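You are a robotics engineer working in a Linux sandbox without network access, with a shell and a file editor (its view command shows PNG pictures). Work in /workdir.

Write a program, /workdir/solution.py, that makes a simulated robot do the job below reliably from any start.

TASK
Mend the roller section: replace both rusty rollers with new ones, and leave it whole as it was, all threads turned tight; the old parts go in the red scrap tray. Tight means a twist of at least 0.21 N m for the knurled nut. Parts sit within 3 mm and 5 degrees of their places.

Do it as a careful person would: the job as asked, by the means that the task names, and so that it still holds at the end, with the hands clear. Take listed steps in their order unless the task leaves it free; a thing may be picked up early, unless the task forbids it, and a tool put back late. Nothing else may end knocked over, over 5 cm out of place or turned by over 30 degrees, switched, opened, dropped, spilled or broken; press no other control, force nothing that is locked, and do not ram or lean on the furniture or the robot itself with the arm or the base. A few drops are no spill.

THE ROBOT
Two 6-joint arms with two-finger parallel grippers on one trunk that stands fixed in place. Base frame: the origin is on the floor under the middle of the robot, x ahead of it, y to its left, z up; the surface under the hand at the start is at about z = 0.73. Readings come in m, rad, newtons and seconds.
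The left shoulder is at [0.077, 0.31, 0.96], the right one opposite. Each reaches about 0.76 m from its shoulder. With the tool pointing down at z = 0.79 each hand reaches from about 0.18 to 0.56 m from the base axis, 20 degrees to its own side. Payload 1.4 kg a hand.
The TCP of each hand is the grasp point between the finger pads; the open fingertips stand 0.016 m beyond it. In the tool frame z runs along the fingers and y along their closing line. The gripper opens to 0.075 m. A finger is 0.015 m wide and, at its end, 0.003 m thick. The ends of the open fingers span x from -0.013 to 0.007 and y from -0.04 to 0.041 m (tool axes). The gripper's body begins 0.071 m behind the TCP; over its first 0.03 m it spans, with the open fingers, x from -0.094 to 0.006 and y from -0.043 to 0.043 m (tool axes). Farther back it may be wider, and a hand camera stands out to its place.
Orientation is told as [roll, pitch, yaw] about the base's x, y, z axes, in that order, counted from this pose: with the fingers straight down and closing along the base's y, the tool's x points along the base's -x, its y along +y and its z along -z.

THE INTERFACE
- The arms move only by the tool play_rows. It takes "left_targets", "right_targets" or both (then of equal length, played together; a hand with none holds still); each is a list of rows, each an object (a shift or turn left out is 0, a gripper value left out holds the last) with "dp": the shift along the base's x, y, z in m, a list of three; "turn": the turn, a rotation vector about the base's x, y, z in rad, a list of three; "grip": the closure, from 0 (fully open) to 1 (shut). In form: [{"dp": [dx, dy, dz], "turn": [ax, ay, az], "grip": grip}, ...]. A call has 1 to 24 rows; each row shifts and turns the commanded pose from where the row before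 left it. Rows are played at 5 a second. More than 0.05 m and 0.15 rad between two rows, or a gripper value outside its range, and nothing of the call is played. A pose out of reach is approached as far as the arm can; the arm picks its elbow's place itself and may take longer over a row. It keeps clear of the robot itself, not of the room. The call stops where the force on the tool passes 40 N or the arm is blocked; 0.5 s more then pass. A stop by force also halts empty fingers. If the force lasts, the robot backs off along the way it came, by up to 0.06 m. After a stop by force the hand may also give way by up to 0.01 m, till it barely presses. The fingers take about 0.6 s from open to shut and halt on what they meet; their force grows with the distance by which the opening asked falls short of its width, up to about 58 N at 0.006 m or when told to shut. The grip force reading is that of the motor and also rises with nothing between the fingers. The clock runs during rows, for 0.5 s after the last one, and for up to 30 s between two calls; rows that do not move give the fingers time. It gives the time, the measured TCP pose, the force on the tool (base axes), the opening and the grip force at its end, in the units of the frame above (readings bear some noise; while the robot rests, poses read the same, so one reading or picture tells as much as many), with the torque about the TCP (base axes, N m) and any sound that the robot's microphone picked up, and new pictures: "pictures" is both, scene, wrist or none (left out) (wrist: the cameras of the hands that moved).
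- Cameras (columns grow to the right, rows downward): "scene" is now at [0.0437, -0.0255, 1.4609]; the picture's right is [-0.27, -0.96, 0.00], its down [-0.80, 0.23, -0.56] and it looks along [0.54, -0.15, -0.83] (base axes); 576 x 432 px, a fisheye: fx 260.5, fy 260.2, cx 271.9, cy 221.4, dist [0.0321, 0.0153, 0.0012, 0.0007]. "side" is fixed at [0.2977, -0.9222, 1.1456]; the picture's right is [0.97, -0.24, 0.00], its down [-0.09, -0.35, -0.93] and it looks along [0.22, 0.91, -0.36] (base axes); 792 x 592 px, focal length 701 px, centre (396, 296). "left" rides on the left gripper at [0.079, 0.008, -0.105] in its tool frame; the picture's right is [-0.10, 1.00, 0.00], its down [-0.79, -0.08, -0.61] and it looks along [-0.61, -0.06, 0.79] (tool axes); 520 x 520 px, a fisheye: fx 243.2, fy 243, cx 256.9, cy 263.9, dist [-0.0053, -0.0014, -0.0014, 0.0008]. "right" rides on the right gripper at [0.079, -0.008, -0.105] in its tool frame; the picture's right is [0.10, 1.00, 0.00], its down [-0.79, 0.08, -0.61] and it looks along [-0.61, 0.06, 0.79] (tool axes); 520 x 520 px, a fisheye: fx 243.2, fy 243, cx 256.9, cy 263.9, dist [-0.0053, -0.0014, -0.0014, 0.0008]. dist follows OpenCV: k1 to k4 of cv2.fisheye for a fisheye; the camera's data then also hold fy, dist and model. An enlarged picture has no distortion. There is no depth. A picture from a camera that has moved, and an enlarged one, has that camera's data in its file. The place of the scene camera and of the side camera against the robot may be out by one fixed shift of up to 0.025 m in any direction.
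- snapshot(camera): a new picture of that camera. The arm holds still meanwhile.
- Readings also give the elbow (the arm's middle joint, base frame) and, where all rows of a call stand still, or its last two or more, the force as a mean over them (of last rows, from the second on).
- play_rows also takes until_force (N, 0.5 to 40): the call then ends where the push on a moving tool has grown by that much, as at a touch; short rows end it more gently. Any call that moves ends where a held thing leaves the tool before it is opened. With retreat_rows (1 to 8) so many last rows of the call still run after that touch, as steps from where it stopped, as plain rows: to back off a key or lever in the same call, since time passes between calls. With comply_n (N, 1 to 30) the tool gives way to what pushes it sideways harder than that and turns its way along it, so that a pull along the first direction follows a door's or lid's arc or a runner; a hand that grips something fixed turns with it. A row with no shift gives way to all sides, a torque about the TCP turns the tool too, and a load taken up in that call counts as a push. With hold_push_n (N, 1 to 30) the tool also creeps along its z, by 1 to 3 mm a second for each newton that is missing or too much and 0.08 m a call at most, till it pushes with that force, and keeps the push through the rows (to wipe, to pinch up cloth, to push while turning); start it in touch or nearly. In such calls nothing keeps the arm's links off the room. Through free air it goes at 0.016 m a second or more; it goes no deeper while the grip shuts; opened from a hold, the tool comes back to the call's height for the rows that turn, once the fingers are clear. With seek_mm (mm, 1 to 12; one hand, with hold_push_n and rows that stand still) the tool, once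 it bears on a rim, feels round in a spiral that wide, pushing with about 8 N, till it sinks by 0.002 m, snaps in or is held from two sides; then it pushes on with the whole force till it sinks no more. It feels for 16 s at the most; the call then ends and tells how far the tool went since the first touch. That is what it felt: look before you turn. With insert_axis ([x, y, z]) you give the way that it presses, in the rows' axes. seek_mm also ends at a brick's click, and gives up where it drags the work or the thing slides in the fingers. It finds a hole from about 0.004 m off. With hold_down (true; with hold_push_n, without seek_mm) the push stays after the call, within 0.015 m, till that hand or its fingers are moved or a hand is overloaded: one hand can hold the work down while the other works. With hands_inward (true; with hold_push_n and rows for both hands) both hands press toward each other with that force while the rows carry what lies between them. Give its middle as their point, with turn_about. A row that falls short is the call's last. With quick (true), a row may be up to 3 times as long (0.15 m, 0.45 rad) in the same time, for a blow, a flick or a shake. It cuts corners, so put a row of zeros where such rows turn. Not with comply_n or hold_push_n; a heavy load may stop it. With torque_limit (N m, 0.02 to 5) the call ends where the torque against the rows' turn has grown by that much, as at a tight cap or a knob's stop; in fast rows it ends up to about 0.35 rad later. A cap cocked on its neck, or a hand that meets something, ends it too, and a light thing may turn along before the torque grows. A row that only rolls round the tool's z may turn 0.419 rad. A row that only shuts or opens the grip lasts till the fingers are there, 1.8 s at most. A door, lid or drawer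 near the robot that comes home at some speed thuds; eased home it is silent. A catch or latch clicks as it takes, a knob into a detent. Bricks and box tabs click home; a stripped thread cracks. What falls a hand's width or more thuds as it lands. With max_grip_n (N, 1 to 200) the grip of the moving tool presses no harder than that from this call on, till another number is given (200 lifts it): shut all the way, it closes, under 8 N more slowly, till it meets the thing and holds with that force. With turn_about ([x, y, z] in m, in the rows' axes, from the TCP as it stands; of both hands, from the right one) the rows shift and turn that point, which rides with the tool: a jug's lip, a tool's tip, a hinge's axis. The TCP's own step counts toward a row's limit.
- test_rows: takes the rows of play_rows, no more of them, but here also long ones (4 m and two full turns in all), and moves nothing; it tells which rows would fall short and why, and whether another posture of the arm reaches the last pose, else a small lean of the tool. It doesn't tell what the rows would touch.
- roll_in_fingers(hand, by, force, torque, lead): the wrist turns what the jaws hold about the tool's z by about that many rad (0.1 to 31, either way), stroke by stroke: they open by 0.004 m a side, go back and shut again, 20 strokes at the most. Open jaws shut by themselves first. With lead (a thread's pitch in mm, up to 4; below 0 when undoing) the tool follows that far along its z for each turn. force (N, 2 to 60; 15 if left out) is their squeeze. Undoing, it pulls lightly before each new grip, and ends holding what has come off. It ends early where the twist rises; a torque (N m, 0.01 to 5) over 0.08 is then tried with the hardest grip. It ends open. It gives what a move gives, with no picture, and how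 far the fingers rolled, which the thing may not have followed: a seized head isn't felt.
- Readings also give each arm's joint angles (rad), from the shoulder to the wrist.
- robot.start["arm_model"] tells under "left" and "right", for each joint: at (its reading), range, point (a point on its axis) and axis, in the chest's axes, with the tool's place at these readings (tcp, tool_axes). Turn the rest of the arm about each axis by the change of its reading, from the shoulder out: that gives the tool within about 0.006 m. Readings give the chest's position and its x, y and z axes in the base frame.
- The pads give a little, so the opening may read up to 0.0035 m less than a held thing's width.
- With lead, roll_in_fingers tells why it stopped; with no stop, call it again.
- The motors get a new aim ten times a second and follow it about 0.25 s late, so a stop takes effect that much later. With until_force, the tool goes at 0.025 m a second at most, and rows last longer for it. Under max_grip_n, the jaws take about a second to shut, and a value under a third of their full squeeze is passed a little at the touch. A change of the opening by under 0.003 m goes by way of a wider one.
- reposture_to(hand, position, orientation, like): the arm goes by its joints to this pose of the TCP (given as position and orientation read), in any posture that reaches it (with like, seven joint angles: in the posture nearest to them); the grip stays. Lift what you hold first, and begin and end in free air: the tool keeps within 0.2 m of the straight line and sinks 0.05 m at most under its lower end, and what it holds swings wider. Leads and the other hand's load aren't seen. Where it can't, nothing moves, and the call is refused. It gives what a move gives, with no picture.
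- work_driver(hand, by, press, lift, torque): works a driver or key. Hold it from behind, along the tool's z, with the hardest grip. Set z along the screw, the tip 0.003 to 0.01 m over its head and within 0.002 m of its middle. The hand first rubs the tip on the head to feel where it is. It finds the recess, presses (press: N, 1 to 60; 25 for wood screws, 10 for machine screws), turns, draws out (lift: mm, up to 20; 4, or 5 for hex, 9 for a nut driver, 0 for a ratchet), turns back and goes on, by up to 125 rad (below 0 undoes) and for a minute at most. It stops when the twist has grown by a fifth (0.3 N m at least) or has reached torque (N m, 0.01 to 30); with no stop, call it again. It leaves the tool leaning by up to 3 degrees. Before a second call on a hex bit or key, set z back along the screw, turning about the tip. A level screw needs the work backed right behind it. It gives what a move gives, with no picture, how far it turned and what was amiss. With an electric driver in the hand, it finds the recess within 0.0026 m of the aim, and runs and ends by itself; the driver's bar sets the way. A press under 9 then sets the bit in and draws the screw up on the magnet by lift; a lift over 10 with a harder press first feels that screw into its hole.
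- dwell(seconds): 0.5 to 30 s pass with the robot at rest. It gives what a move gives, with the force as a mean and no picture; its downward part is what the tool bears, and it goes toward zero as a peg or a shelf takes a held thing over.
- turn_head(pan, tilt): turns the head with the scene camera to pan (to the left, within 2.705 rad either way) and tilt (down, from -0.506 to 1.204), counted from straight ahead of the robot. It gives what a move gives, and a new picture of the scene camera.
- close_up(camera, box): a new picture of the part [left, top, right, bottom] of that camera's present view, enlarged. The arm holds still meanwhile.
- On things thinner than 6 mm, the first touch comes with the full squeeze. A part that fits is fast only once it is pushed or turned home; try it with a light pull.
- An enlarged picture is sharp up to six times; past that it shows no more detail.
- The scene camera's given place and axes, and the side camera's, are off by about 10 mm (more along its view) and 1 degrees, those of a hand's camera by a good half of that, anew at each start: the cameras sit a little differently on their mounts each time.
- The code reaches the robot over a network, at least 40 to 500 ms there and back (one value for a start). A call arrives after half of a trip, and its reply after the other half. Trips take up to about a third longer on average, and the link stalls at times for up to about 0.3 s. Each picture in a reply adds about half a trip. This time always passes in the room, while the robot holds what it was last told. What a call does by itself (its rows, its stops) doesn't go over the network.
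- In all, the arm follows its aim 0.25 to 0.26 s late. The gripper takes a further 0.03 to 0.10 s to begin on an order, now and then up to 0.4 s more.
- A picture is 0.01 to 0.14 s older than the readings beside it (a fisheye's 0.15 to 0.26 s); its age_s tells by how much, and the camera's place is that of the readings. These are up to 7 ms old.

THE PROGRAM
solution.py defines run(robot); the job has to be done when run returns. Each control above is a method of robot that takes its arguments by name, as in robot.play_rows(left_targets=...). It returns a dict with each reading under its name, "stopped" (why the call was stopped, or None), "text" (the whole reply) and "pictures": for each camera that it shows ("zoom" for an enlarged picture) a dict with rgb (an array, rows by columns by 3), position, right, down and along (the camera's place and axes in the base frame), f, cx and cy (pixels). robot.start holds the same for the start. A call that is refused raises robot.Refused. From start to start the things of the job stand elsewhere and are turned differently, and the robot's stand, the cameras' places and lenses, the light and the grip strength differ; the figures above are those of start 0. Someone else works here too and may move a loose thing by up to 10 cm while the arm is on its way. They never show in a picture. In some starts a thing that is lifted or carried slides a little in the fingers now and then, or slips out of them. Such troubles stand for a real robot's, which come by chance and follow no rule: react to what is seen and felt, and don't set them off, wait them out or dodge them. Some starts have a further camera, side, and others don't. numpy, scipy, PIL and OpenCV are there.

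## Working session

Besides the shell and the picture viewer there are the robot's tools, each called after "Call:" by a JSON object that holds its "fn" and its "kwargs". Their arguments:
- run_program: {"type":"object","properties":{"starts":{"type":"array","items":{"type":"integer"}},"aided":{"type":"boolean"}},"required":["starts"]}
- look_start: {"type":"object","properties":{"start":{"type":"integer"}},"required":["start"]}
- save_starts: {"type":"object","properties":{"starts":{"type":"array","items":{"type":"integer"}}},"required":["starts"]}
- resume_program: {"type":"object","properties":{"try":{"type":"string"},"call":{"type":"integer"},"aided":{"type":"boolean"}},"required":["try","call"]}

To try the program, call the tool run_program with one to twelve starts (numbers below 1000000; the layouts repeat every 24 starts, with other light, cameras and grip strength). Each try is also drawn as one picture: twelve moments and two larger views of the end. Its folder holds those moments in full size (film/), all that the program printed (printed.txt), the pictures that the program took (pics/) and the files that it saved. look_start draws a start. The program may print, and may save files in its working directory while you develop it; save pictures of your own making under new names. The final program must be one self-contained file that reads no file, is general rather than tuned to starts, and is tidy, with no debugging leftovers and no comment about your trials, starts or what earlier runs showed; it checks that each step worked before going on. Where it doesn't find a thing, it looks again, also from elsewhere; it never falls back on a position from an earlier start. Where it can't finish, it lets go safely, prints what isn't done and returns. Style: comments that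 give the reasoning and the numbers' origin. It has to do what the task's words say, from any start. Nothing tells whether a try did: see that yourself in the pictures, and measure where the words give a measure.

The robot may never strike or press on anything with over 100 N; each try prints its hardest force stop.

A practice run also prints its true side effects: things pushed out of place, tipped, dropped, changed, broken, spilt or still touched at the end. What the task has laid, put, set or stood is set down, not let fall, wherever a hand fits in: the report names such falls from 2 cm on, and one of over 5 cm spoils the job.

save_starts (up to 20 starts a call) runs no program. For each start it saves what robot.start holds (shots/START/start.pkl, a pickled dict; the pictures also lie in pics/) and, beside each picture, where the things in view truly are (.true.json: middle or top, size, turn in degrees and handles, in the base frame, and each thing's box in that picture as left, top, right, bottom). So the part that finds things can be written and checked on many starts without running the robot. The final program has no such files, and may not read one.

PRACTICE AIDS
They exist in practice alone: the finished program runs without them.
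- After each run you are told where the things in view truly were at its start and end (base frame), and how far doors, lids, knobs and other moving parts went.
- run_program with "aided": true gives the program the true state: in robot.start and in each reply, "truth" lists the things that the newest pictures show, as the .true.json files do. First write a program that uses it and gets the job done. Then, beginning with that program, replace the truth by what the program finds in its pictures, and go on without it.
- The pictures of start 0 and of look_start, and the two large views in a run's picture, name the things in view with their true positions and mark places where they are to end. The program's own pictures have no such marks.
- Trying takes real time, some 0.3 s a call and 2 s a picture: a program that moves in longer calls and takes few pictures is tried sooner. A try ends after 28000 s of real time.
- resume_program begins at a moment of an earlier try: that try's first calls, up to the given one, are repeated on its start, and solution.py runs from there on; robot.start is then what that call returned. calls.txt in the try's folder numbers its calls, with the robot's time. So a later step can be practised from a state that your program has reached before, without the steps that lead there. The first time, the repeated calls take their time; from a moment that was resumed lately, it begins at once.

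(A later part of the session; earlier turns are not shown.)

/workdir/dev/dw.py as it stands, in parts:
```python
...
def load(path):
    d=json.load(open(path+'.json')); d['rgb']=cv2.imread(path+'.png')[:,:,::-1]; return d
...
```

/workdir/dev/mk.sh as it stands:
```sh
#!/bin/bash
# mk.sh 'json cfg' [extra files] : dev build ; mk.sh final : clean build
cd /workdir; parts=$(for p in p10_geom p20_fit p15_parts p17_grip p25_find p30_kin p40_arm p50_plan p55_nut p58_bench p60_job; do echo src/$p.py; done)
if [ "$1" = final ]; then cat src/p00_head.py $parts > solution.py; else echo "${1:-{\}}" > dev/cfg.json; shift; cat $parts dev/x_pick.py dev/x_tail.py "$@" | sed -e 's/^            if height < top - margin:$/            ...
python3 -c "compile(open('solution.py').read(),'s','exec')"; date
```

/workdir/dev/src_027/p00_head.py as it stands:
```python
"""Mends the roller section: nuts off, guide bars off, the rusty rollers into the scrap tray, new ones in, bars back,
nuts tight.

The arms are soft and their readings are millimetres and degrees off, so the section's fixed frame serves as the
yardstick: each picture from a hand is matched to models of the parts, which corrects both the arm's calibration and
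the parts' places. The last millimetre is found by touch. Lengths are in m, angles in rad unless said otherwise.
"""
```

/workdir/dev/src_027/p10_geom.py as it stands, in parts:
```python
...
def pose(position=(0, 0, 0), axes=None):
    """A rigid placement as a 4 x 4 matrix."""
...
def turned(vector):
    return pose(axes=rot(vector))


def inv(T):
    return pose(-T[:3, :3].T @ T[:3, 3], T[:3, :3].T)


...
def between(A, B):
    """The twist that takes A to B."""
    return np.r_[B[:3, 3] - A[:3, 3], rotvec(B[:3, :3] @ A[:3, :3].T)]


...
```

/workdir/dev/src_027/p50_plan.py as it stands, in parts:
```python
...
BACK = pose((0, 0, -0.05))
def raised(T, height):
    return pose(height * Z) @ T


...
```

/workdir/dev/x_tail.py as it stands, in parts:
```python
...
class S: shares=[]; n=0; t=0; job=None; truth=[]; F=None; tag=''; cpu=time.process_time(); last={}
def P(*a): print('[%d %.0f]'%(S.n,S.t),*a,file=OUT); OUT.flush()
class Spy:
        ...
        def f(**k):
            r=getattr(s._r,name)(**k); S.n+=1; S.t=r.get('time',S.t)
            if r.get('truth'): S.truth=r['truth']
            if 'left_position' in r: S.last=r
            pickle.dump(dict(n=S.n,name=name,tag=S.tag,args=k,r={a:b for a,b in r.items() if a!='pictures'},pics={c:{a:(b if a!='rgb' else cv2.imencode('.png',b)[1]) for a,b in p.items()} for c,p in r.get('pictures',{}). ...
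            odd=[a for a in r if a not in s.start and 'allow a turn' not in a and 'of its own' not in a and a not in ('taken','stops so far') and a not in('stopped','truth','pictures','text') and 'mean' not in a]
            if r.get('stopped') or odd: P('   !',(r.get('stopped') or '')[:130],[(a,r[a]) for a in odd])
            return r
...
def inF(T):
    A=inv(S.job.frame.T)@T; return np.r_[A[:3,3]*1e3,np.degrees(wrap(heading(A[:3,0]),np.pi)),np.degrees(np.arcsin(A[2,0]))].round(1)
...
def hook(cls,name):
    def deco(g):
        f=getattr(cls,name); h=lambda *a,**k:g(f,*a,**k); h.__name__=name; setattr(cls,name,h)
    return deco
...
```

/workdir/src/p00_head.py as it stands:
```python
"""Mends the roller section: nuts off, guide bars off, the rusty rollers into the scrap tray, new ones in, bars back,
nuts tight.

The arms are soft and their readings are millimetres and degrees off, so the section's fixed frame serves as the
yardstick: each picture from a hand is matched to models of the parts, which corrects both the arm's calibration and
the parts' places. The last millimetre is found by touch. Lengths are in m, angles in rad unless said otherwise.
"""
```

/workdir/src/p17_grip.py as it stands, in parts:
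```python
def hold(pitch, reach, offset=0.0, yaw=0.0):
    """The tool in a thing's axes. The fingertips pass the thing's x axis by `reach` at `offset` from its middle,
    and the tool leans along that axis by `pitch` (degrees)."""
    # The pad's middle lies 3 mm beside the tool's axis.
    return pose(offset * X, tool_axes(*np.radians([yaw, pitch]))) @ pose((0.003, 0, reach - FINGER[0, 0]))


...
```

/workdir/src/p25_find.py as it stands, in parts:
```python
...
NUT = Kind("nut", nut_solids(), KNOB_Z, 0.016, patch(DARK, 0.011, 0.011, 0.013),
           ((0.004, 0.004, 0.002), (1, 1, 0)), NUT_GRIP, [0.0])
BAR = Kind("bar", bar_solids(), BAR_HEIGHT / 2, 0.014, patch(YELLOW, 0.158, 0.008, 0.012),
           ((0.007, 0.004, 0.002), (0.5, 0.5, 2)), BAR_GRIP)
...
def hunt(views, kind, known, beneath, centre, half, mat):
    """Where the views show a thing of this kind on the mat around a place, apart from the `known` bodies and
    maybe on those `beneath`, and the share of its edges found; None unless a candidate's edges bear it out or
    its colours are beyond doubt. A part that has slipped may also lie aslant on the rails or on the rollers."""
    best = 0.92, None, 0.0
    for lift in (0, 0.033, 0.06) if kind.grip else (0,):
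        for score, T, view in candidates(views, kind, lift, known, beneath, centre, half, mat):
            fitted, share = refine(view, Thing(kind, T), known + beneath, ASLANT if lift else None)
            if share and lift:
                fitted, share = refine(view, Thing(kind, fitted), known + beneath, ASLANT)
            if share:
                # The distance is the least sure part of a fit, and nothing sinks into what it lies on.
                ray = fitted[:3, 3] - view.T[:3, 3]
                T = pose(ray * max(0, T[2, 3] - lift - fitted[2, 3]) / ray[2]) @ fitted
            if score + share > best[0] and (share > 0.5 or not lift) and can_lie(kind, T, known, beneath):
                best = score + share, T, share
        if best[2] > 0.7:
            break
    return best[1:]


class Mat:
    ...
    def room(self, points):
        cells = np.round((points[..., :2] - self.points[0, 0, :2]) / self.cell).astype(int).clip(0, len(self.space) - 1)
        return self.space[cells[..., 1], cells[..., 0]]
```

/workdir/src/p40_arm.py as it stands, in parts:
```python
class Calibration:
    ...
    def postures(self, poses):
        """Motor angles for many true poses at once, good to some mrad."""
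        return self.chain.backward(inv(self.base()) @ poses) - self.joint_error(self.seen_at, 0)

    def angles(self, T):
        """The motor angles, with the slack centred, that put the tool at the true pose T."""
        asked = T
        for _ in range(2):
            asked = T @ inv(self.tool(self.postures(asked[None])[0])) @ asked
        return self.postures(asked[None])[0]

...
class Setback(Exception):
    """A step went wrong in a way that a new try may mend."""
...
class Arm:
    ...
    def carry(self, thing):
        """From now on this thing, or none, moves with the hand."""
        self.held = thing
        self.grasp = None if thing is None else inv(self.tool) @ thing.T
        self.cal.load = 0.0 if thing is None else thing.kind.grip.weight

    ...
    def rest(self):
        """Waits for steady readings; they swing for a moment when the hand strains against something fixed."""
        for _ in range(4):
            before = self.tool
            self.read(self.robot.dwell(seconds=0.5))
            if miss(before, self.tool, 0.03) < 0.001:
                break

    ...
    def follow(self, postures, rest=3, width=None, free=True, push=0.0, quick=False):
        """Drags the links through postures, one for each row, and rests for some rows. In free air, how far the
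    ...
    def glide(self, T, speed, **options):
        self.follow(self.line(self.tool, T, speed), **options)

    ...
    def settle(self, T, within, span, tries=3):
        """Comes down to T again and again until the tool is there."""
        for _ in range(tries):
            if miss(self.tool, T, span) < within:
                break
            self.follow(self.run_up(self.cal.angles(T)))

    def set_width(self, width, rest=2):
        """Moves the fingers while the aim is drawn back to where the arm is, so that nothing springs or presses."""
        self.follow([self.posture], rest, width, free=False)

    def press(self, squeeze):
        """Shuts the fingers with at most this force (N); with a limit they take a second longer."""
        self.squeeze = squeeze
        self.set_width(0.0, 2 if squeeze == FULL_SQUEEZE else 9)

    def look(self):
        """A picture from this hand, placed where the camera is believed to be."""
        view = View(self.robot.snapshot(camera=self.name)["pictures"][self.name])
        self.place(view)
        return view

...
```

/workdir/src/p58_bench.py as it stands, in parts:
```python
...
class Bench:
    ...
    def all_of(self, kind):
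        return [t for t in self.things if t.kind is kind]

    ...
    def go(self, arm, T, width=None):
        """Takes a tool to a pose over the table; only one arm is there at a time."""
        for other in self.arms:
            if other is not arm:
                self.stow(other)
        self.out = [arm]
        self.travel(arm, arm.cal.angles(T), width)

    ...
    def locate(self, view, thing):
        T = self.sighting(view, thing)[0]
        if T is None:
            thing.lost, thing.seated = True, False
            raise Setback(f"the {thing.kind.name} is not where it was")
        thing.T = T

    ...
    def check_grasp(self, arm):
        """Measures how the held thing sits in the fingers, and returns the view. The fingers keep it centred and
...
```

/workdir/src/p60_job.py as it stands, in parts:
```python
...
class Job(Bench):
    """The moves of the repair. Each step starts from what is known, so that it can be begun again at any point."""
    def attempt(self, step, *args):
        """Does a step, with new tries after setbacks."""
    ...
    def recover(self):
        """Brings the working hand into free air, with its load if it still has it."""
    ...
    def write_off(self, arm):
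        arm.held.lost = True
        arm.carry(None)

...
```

```bash
cd /workdir; sed -i 's/(share > 0.5 or not lift)/(share > 0.6 or not lift)/' src/p25_find.py; cat dev/e10.py; for r in runs/026*; do echo $r; tail -n 22 $r/out.txt | cut -c1-220; done | head -90; grep frame runs/026*/out.txt
```

```text
def extra(job):
    nut=job.all_of(NUT)[1]; bar=job.all_of(BAR)[1]; P('STEP 7 x')
    job.attempt(job.take_off, nut)
    if job.frame.T[0,3]<0.52:
        for rep in range(3):
            P('STEP',8+2*rep,'park'); job.attempt(job.park, bar); P('STEP',9+2*rep,'seat'); job.attempt(job.seat, bar)
        return
    P('STEP 8 trials'); arm=job.arms[0]; n='right'; bar.seated=False
    def tool(pitch,roll,up,untwist=0):
        best=None
        for yaw in (0,180):
            for s in (-1,1):
                T=raised(bar.home,up)@turned(X*np.radians(roll*s))@hold(pitch,0.003-pitch/8000,0,yaw); q=arm.cal.postures(T[None])[0]
                if best is None or arm.chain.room(q).min()>best[0]: best=arm.chain.room(q).min(),T,s
        return best
    def show(tag,T0):
        r=arm.reply; d=between(T0,arm.tool); return '%s x%.0f z%.1f r%.1f w%.1f F%.0f,%.0f'%(tag,d[0]*1e3,d[2]*1e3,np.degrees(d[4]),arm.width*1e3,r[n+'_contact_force'][0],r[n+'_contact_force'][2])
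    for pitch,roll,up,sq,un in ((44,20,0.001,200,5),(44,20,0.004,200,5),(44,16,0.006,200,0),(44,16,0.004,25,0),(24,23,0.003,200,5),(44,22,0.003,200,8),(32,19,0.006,200,2),(44,20,0.001,25,5)):
        try:
            room,T,s=tool(pitch,roll,up); arm.aim=T
            job.go(arm,T@BACK,0.036); arm.carry(None); v=job.look(arm); bar.T=bar.home; job.locate(v,bar)
            if misfit(bar)>1:
                job.jiggle2(arm,tool(44,17,0.007)[1]) ; arm.set_width(0.036); arm.glide(T@BACK,0.05); job.locate(job.look(arm),bar)
            arm.settle(T@BACK,0.004,0.03); arm.glide(T,0.04); arm.settle(T,0.0015,0.03)
            o=[show('at',T)]; arm.press(sq); arm.set_width(0.0); o.append(show('shut',T)); A=arm.tool; arm.cal.load=2.5
            U=moved(A,np.r_[0,0,0,-s*np.radians(un)*bar.home[:3,0]],bar.home[:3,3]-0.004*Z)
            if un: arm.glide(U,0.02,free=False,rest=2); o.append(show('un',T))
            for h in (0.012,0.024):
                arm.glide(raised(U,h),0.02,free=False,rest=2); o.append(show('up',T))
                if arm.tool[2,3]-A[2,3]>0.014: break
            job.look(arm); tr=[t for t in S.truth if t['name']=='guide bar' and t['centre'][0]>0.6]
            arm.cal.load=0; arm.glide(U,0.02,free=False,rest=2); o.append(show('dn',T))
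            P('TRIAL',pitch,roll,up,sq,un,'room %.2f'%room,' | '.join(o),[(t['centre'][2],t['yaw'],t.get('tilt')) for t in tr])
            arm.squeeze=200; arm.set_width(0.036); arm.glide(T@BACK,0.05)
        except Setback as e:
            P('TRIAL',pitch,roll,up,sq,un,'FAIL',' | '.join(o)); arm.cal.load=0; bar.lost=False; job.recover()
def jiggle2(s,arm,T):
    arm.glide(T,0.04); arm.set_width(0.022); P(' JIG2')
    for side in (1,-1,1,-1,0): arm.glide(T@pose(0.008*side*Y),0.02,rest=1,free=False)
Job.jiggle2=jiggle2
runs/026_start24
[262 775]   look r unplaced 0.00 [0. 0. 0. 0. 0. 0.]
[262 775]   locate bar 85 [-169.7  351.    12.8   89.6    0.4] moved [ 0.9  2.3  1.5  0.1  0.1 -0.4] err [-1.7  4.   3.8] yaw 89.6 tilt(true) 0.0
[262 775] STEP 13 seat
[262 775]  plan bar[r off-16 p44 t0]
[264 779]   look r unplaced 0.00 [0. 0. 0. 0. 0. 0.]
[264 779]   locate bar 77 [-169.9  350.4   11.8   89.5    0.3] moved [-0.3 -0.7 -1.  -0.1  0.  -0.1] err [-1.9  3.4  2.8] yaw 89.5 tilt(true) 0.0
[268 791]  reach True [-0.3  1.3  0.8  0.  -0.   0.2]
[272 796]   look r unplaced 0.00 [0. 0. 0. 0. 0. 0.]
[272 796]   grasp bar 68/68/67 w 15.6 [-171.5  349.3   49.5   89.6   -0.7] slid [-0.8  0.4 -0.6  0.1  0.  -0.1] err [-3.5  2.3  3.5] yaw 89.6 tilt(true) 1.0
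[275 804]   look r placed 0.86 [-0.9 -0.  -0.1 -0.   0.1 -0. ]
[275 804]   grasp bar 70/70/70 w 15.6 [ 91.9  -1.2 100.5 -89.9  -0.6] slid [-0.1  0.   0.1 -0.1 -0.   0. ] err [-0.1 -0.2 -0.5] yaw -89.9 tilt(true) 5.0
[277 810]    dab 29 aim [ 0.3  0.  -0. ] drift [0. 0. 0.] at [ 2.4 -2.5 -0.1] h 28.6 tilt 1.4 F [-1.5, -0.2, 1.7]
[279 812]    dab 30 aim [ 0.3  0.  -0. ] drift [0. 0. 0.] at [ 2.4 -2.5 -0.1] h 27.4 tilt 0.9 F [-0.7, -1.6, 6.2]
[281 817]    dab 29 aim [-0.3 -0.2  0. ] drift [ 1.5 -1.8 -0.1] at [-0.3 -0.3 -0.1] h 28.7 tilt 1.2 F [1.9, -1.1, 1.6]
[283 819]    dab 30 aim [-0.3 -0.2  0. ] drift [ 1.5 -1.8 -0.1] at [-0.3 -0.3 -0.1] h 27.3 tilt 0.7 F [-4.3, -1.6, 5.1]
[285 824]    dab 30 aim [1.6 0.1 0.1] drift [ 1.5 -1.9 -0.1] at [ 0.4  1.5 -0. ] h 20.3 tilt -0.3 F [-3.9, 0.5, -0.8]
[288 828]  JIGGLE from [90.3  0.3 63.8 90.   1. ]
[295 840]    [-0.0, -2.0] [-2.0, 1.0] [6.0, 1.0] [-2.0, -1.0] [6.0, 1.0] [1.0, -2.0]
[295 840]  lower True [ 90.2  -1.7  63.8 -90.    0.1] F [2.9, 0.6, -1.7]
[298 843]   look r placed 0.86 [ 0.1 -0.9 -0.4 -0.   0.  -0. ]
[298 843]   locate bar 84/85/71 [ 91.9  -1.2  58.4 -89.9  -0. ] moved [ 1.7  0.5 -5.5 -0.1 -0.   0.1] err [-1.1 -1.2 -0.6] yaw -89.9 tilt(true) 0.0
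[298 843] DONE
runs/026_start28
[170 543]   locate bar 69/69/67/38/38/17/48 [93.4 -2.8 58.6 89.9 -0.1] moved [ 0.3 -2.8 -0.4 -0.1  0.  -0.1] err [-0.6 -2.8 -0.4] yaw 89.9 tilt(true) 0.0
[178 565]    ! stopped in row 8 (right hand): the held thing left the tool; the commanded pose is now the measured one [('stopped in row 8 (right hand)', 'the held thing left the tool; the commanded pose is now the measu
[178 565] SETBACK stopped in row 8 (right hand): the held thing left the tool; the commanded pose is now the
[178 565] TRIAL 44 16 0.004 25 0 FAIL at x-0 z-0.5 r-0.1 w35.8 F1,1 | shut x-1 z-0.1 r-0.3 w17.0 F4,2 | up x1 z1.6 r-0.6 w17.0 F0,-9
[185 575]   look r placed 0.95 [ 0.5 -0.5 -0.   0.  -0.  -0. ]
[185 575]   locate bar 82/82/67 [93.4 -1.1 58.3 89.8  0.1] moved [ 0.4 -1.1 -0.7  0.1 -0.  -0.2] err [ 0.4 -1.1 -0.7] yaw 89.8 tilt(true) 0.0
[194 594]   look r placed 0.84 [-0.1  0.   0.3 -0.   0.  -0. ]
[195 597] TRIAL 24 23 0.003 200 5 room 0.57 at x-0 z-0.1 r0.3 w35.7 F-2,1 | shut x0 z1.1 r0.3 w18.4 F-1,-0 | un x2 z2.4 r5.2 w16.5 F-7,-3 | up x2 z3.1 r5.6 w16.4 F-4,-6 | up x4 z9.8 r5.6 w16.1 F1,-13 | dn x0 z8.5 r5.6 w1
[199 605]   look r placed 0.66 [-0.2  0.2 -0.2  0.   0.  -0. ]
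[199 605]   locate bar 78/78/58 [92.6 -2.2 58.7 89.9  0. ] moved [-0.5 -2.2 -0.3  0.   0.  -0.1] err [-0.4 -2.2 -0.3] yaw 89.9 tilt(true) 0.0
[207 624]   look r unplaced 0.44 [ 0.  0.  0. -0.  0. -0.]
[208 627] TRIAL 44 22 0.003 200 8 room 0.59 at x1 z-0.5 r-0.3 w36.4 F-0,1 | shut x-0 z0.4 r0.7 w18.3 F0,2 | un x-21 z-30.4 r15.9 w16.3 F0,-7 | up x6 z18.7 r7.7 w16.2 F-1,-8 | dn x4 z4.7 r8.3 w16.2 F6,-2 [(0.79, -90.0, 5)
[212 635]   look r placed 0.94 [ 0.2 -0.2 -0.2  0.  -0.  -0. ]
[212 635]   locate bar 75/75/61 [92.4 -1.7 58.3 89.9  0. ] moved [-0.6 -1.7 -0.7  0.  -0.  -0.1] err [-0.6 -1.7 -0.7] yaw 89.9 tilt(true) 0.0
[220 655]    ! stopped in row 5 (right hand): the held thing left the tool; the commanded pose is now the measured one [('stopped in row 5 (right hand)', 'the held thing left the tool; the commanded pose is now the measu
[220 655] SETBACK stopped in row 5 (right hand): the held thing left the tool; the commanded pose is now the
[220 655] TRIAL 32 19 0.006 200 2 FAIL at x0 z1.7 r-0.2 w36.0 F-2,1 | shut x-1 z1.9 r0.1 w16.0 F1,-0 | un x0 z3.7 r2.1 w15.4 F-8,-2
[228 671]   look r placed 0.73 [-0.1  0.  -0.1  0.   0.  -0. ]
[228 671]   locate bar 71/71/42 [92.8 -1.7 58.2 89.7  0. ] moved [-0.2 -1.7 -0.8  0.  -0.  -0.3] err [-0.2 -1.7 -0.8] yaw 89.7 tilt(true) 0.0
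[238 694]   look r placed 0.70 [-0.  -0.   0.1 -0.   0.  -0. ]
[239 697] TRIAL 44 20 0.001 25 5 room 0.51 at x0 z1.7 r-0.2 w36.3 F0,2 | shut x-2 z3.1 r0.2 w17.8 F3,2 | un x2 z3.9 r4.7 w16.8 F-2,-2 | up x4 z6.0 r4.6 w16.9 F1,-11 | up x4 z10.8 r4.8 w16.6 F5,-9 | dn x1 z11.5 r4.6 w16.5
[241 701] DONE
runs/026_start46
[213 708]   grasp bar 65/65/64 w 15.7 [-203.9  -31.1   50.6   89.9   -0.1] slid [ 0.6  0.  -0.4  0.   0.1 -0. ] err [ 0.1 -1.1 -0.4] yaw 89.9 tilt(true) 1.0
[216 715]  lower True [-203.1  -30.8    8.7   89.9    0.1] F [-0.3, 0.8, 5.4]
[219 719]   look r placed 0.80 [-0.   0.1  0.6  0.1 -0.1 -0. ]
[219 719]   locate bar 81 [-203.7  -29.2    9.    89.7    0.1] moved [-0.5  1.6  0.4  0.   0.1 -0.2] err [-0.7 -0.2  0. ] yaw 89.7 tilt(true) 0.0
[219 719] STEP 13 seat
[219 719]  plan bar[r off-16 p44 t0]
[221 725]   look r placed 0.86 [-0.2 -0.  -0.4 -0.   0.   0. ]
[221 725]   locate bar 76 [-203.3  -28.9    9.    89.8    0.2] moved [ 0.4  0.3 -0.   0.   0.   0.1] err [-0.3  0.1  0. ] yaw 89.8 tilt(true) 0.0
[222 730]  reach True [ 0.9  0.2  0.2 -0.  -0.2  0.1]
[226 735]   look r placed 0.77 [ 0.2 -0.   0.1 -0.  -0.  -0. ]
[226 735]   grasp bar 63/64/63 w 15.8 [-201.4  -29.3   51.5   89.7    0.2] slid [-0.5 -0.7 -0.6  0.  -0.2 -0. ] err [-0.4 -0.3  0.5] yaw 89.7 tilt(true) 0.0
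[229 745]   look r placed 0.80 [-0.   0.   0.1 -0.   0.  -0. ]
[229 745]   grasp bar 75/78/81 w 15.8 [ 93.6  -1.1 101.2  89.8   0.2] slid [ 0.2 -0.1 -0.5  0.1 -0.1  0. ] err [ 0.6 -2.1 -0.8] yaw 89.8 tilt(true) 4.0
[231 751]    dab 29 aim [ 0.3  0.  -0. ] drift [0. 0. 0.] at [ 1.1 -1.9  0.2] h 29.1 tilt 0.6 F [-8.5, -1.6, 0.6]
[233 754]    dab 30 aim [ 0.3  0.  -0. ] drift [0. 0. 0.] at [ 1.1 -1.9  0.2] h 27.9 tilt 0.6 F [-1.2, -2.4, 7.2]
[235 758]    dab 29 aim [-0.3 -0.2  0. ] drift [ 0.6 -1.4  0.1] at [ 1.3 -1.6  0.2] h 29.4 tilt 1.8 F [3.8, 0.1, 3.1]
[237 761]    dab 30 aim [-0.3 -0.2  0. ] drift [ 0.6 -1.4  0.1] at [ 1.3 -1.6  0.2] h 28.9 tilt 1.4 F [0.1, -0.8, 5.1]
[240 767]    dab 30 aim [-0.3 -0.2  0. ] drift [ 1.2 -1.9  0.2] at [-2.2  0.3  0.1] h 21.6 tilt 0.0 F [-7.1, -0.2, -2.0]
[243 772]  lower True [ 92.1  -2.   59.5 -90.    0.1] F [2.1, 1.0, -0.5]
[246 776]   look r placed 0.81 [-0.1 -0.9 -0.2 -0.   0.  -0. ]
[246 776]   locate bar 78/78/93 [93.1 -2.4 61.7 89.9  0.5] moved [ 0.9 -0.4  2.2  0.4 -0.  -0.1] err [ 0.1 -2.4  2.7] yaw 89.9 tilt(true) 0.0
[246 776] DONE
runs/026_start52
[158 511] TRIAL 44 16 0.006 200 0 room 0.29 at x-0 z-1.1 r-0.1 w36.2 F1,2 | shut x0 z0.5 r-0.2 w16.0 F-0,0 | up x2 z2.3 r-0.3 w16.0 F2,-9 | up x2 z3.1 r-0.2 w16.0 F4,-13 | dn x-0 z1.7 r-0.5 w16.0 F10,-0 [(0.79, -90.0, 5)
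[162 518]   look r placed 0.71 [-0.  -0.2  0.   0.   0.   0. ]
[162 518]   locate bar 71/71/63 [ 93.7  -2.3  59.1 -89.9   0.1] moved [ 0.6 -2.3  0.1  0.1 -0.   0.1] err [ 0.7 -2.3  0.1] yaw -89.9 tilt(true) 0.0
[170 536]   look r placed 0.79 [ 0.2 -0.   0.1  0.  -0.   0. ]
[171 539] TRIAL 44 16 0.004 25 0 room 0.29 at x-1 z0.0 r0.1 w36.1 F-2,1 | shut x0 z1.1 r-0.4 w16.7 F-1,1 | up x2 z5.4 r-0.3 w16.3 F0,-9 | up x2 z14.0 r-0.1 w16.3 F2,-7 | dn x0 z13.0 r-0.7 w16.3 F6,-1 [(0.798, -90.0, 5)]
[175 546]   look r placed 0.96 [ 0.3 -0.4  0.   0.  -0.  -0. ]
[175 546]   locate bar 98/98/56 [93.3 -0.8 58.2 89.9 -0. ] moved [ 0.3 -0.8 -0.8 -0.   0.  -0.1] err [ 0.3 -0.8 -0.8] yaw 89.9 tilt(true) 0.0
[184 566]   look r placed 0.82 [-0.  -0.   0.2  0.   0.  -0. ]
[185 568] TRIAL 24 23 0.003 200 5 room 0.58 at x0 z-1.4 r0.3 w36.3 F1,1 | shut x1 z-0.4 r0.0 w18.7 F2,-1 | un x3 z0.8 r5.0 w16.8 F-4,-0 | up x3 z1.4 r5.3 w16.7 F-8,-6 | up x5 z7.0 r5.3 w16.4 F1,-14 | dn x2 z5.9 r5.5 w16.
[189 577]   look r placed 0.88 [-0.1  0.2  0.1  0.   0.  -0. ]
[189 577]   locate bar 75/75/62 [93.4 -2.  58.2 89.9 -0. ] moved [ 0.4 -2.  -0.8 -0.  -0.  -0.1] err [ 0.4 -2.  -0.8] yaw 89.9 tilt(true) 0.0
[196 590]   look r placed 0.66 [-0.  -0.   0.1 -0.   0.  -0. ]
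[197 593] TRIAL 44 22 0.003 200 8 room 0.61 at x-1 z-0.3 r0.2 w36.4 F-6,1 | shut x-1 z1.5 r0.3 w17.2 F1,2 | un x4 z3.4 r7.5 w15.8 F0,-1 | up x6 z2.6 r8.0 w15.8 F3,-6 | up x7 z5.7 r7.4 w15.8 F6,-10 | dn x4 z5.5 r7.3 w15.8
[201 601]   look r placed 0.97 [ 0.  -0.2 -0.4  0.  -0.  -0. ]
[201 601]   locate bar 90/90/59 [93.6 -0.8 58.3 89.8 -0.1] moved [ 0.6 -0.8 -0.7 -0.1 -0.  -0.2] err [ 0.6 -0.8 -0.7] yaw 89.8 tilt(true) 0.0
[211 622]   look r placed 0.80 [-0.1 -0.  -0.  -0.   0.   0. ]
[212 624] TRIAL 32 19 0.006 200 2 room 0.44 at x-1 z-2.0 r0.4 w35.9 F-2,0 | shut x0 z-0.1 r0.1 w16.5 F-1,-0 | un x2 z-0.0 r2.1 w15.9 F-10,-3 | up x2 z6.8 r2.1 w16.0 F-1,-11 | up x3 z7.7 r2.1 w16.0 F2,-12 | dn x1 z6.7 r1.
[216 632]   look r placed 0.54 [-0.1  0.1  0.1  0.   0.  -0. ]
[216 632]   locate bar 78/78/57 [93.6 -2.4 58.  89.9  0. ] moved [ 0.6 -2.4 -1.   0.   0.  -0.1] err [ 0.6 -2.4 -1. ] yaw 89.9 tilt(true) 0.0
[226 655]   look r placed 0.70 [ 0.  -0.  -0.2 -0.  -0.   0. ]
runs/026_start24/out.txt:[9 19]  frame [486.75 -86.58 730.  ] 0.0 leaflet [array([172.4, -95. ,  -0. ,   3. ,  -0. ])]
runs/026_start28/out.txt:[9 18]  frame [ 539.34 -157.06  730.  ] -0.9 leaflet [array([185. ,   2.6,   0. ,   9. ,   0. ])]
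runs/026_start46/out.txt:[8 16]  frame [493.14 -39.87 730.  ] -0.6 leaflet [array([193.1, -54.9,  -0. , -12. ,  -0. ])]
runs/026_start52/out.txt:[9 18]  frame [ 547.24 -154.23  730.  ] -0.7 leaflet [array([185. ,   2.6,   0. ,   9. ,   0. ])]
```

```bash
cd /workdir; cat > dev/e11.py <<'E'


# fault injector: lets go of what is carried at random moments
class I: rng=None; step=None; count=0; on=True
@hook(Arm,'play')
def _(f,s,aims,width,quick):
    job=S.job
    if job is None or not s.held or width is not None or not I.on: return f(s,aims,width,quick)
    if I.rng is None: I.rng=np.random.default_rng(int(abs(job.frame.T[0,3])*1e7)); I.nuts=I.rng.random()<CFG.get('nuts',0.25)
    p=CFG.get('rate',200); p=(2.5/p if I.nuts else 0) if s.held.kind is NUT else (0 if I.nuts else 1/p)
    hit=np.flatnonzero(I.rng.random(len(aims))<p)
    if not len(hit) or I.step is s.held: return f(s,aims,width,quick)
    k=hit[0]; t=s.held; I.step=t
    f(s,aims[:k+1],None,quick); P('INJECT',t.kind.name,inF(t.T),'row',k,'of',len(aims))
    f(s,[aims[k]]*2,min(0.075,t.kind.grip.size+0.02),quick); job.write_off(s); s.sent=None
    raise Setback('injected slip')
CFG=json.load(open('/workdir/dev/cfg.json'))
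_steps=Job.steps
def steps(s):
    for i,x in enumerate(_steps(s)):
        if i==7 and s.frame.T[0,3]>0.52 and abs(s.frame.T[1,3])<0.25 and CFG.get('far'): I.on=False; far_trials(s); return
        if i==17 and I.rng is not None and not I.nuts: return
        yield x
Job.steps=steps
def far_trials(job):
    nut=job.all_of(NUT)[1]; bar=job.all_of(BAR)[1]; P('STEP 7 x')
    job.attempt(job.take_off, nut)
    arm=job.arms[0]; n='right'; bar.seated=False
    def tool(pitch,roll,up):
        best=None
        for yaw in (0,180):
            for s in (-1,1):
                T=raised(bar.home,up)@turned(X*np.radians(roll*s))@hold(pitch,0.003-pitch/8000,0,yaw); q=arm.cal.postures(T[None])[0]
                if best is None or arm.chain.room(q).min()>best[0]: best=arm.chain.room(q).min(),T,s
        return best
    def show(tag,T0):
        r=arm.reply; d=between(T0,arm.tool); return '%s x%.0f z%.1f w%.1f F%.0f,%.0f'%(tag,d[0]*1e3,d[2]*1e3,arm.width*1e3,r[n+'_contact_force'][0],r[n+'_contact_force'][2])
    trials=[(15,4,0),(15,0,5),(15,4,5),(25,4,5),(9,3,4),(25,8,0),(200,4,6),(40,6,6),(12,6,3)]
    trials=[trials[i] for i in np.random.default_rng(int(job.frame.T[0,3]*1e7)).permutation(len(trials))]
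    for sq,bias,amp in trials:
        o=[]
        try:
            P('STEP 8 trial'); room,T,s=tool(44,18,0.001); arm.aim=T; out=job.frame.T[:3,0]
            job.go(arm,T@BACK,0.036); arm.carry(None); v=job.look(arm); bar.T=bar.home; job.locate(v,bar)
            arm.settle(T@BACK,0.004,0.03); arm.glide(T,0.04); arm.settle(T,0.0015,0.03)
            o=[show('at',T)]; arm.press(sq); o.append(show('shut',T)); A=arm.tool; arm.carry(bar)
            h=0
            for stage in range(4):
                ps=[]
                for k in range(16):
                    h=min(h+0.001,0.05); ps.append(arm.cal.angles(pose(h*Z+out*1e-3*(bias+amp*(1,1,-1,-1)[k%4]))@A))
                arm.follow(ps,1,free=False); o.append(show('up',T))
                if arm.tool[2,3]-A[2,3]>0.034: break
            arm.rest(); arm.carry(bar); job.look(arm); tr=[t for t in S.truth if t['name']=='guide bar' and t['centre'][0]>0.6]
            P('TRIAL',sq,bias,amp,'room %.2f'%room,' | '.join(o),[(t['centre'][2],t['yaw'],t.get('tilt')) for t in tr])
            if arm.tool[2,3]-A[2,3]>0.03:
                bar.T=arm.tool@inv(A)@bar.home; arm.carry(bar); arm.glide(raised(A,0.045),0.03,free=False); arm.press(200); job.check_grasp(arm)
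                P('STEP 9 seat'); job.attempt(job.seat,bar); bar.seated=False
            else:
                arm.carry(None); arm.glide(A,0.02,free=False,rest=2); arm.squeeze=200; arm.set_width(0.036); arm.glide(T@BACK,0.05)
        except Setback as e:
            P('TRIAL',sq,bias,amp,'FAIL',' | '.join(o)); arm.carry(None); bar.lost=False; job.recover()
E
dev/mk.sh '{"far":1,"rate":200}' dev/e11.py; cat dev/s.sh dev/f.sh
```

```text
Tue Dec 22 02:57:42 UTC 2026
#!/bin/bash
# setbacks of a batch
for r in /workdir/runs/$1_*; do echo "== ${r##*start}: $(awk '/STEP/{s=$4} /SETBACK|CHANGE|GIVEUP|Traceback/{n=substr($1,2); $1="";$2=""; t=substr($0,3,70); sub(/SETBACK (the )?/,"",t); if($3=="CHANGE")t="CHANGE "$4; t=substr(t,1,42); if(t==l)printf "+"; else printf " | s%s@%s %s",s,n,t; l=t}' $r/out.txt)"; done
f () 
{ 
    awk -v a="STEP $2 " -v b="STEP $(($2+1)) " 'index($0,a){p=1} index($0,b){p=0} p' runs/$1/out.txt | grep -v -e 'look . placed' | sed -e 's/drift/d/' -e 's/tilt(true)/t/' -e 's/  */ /g' -e 's/\[ /[/g' -e 's/^\[\([0-9]*\) [0-9]*\]/\1/' | cut -c1-${W:-125}
}
```

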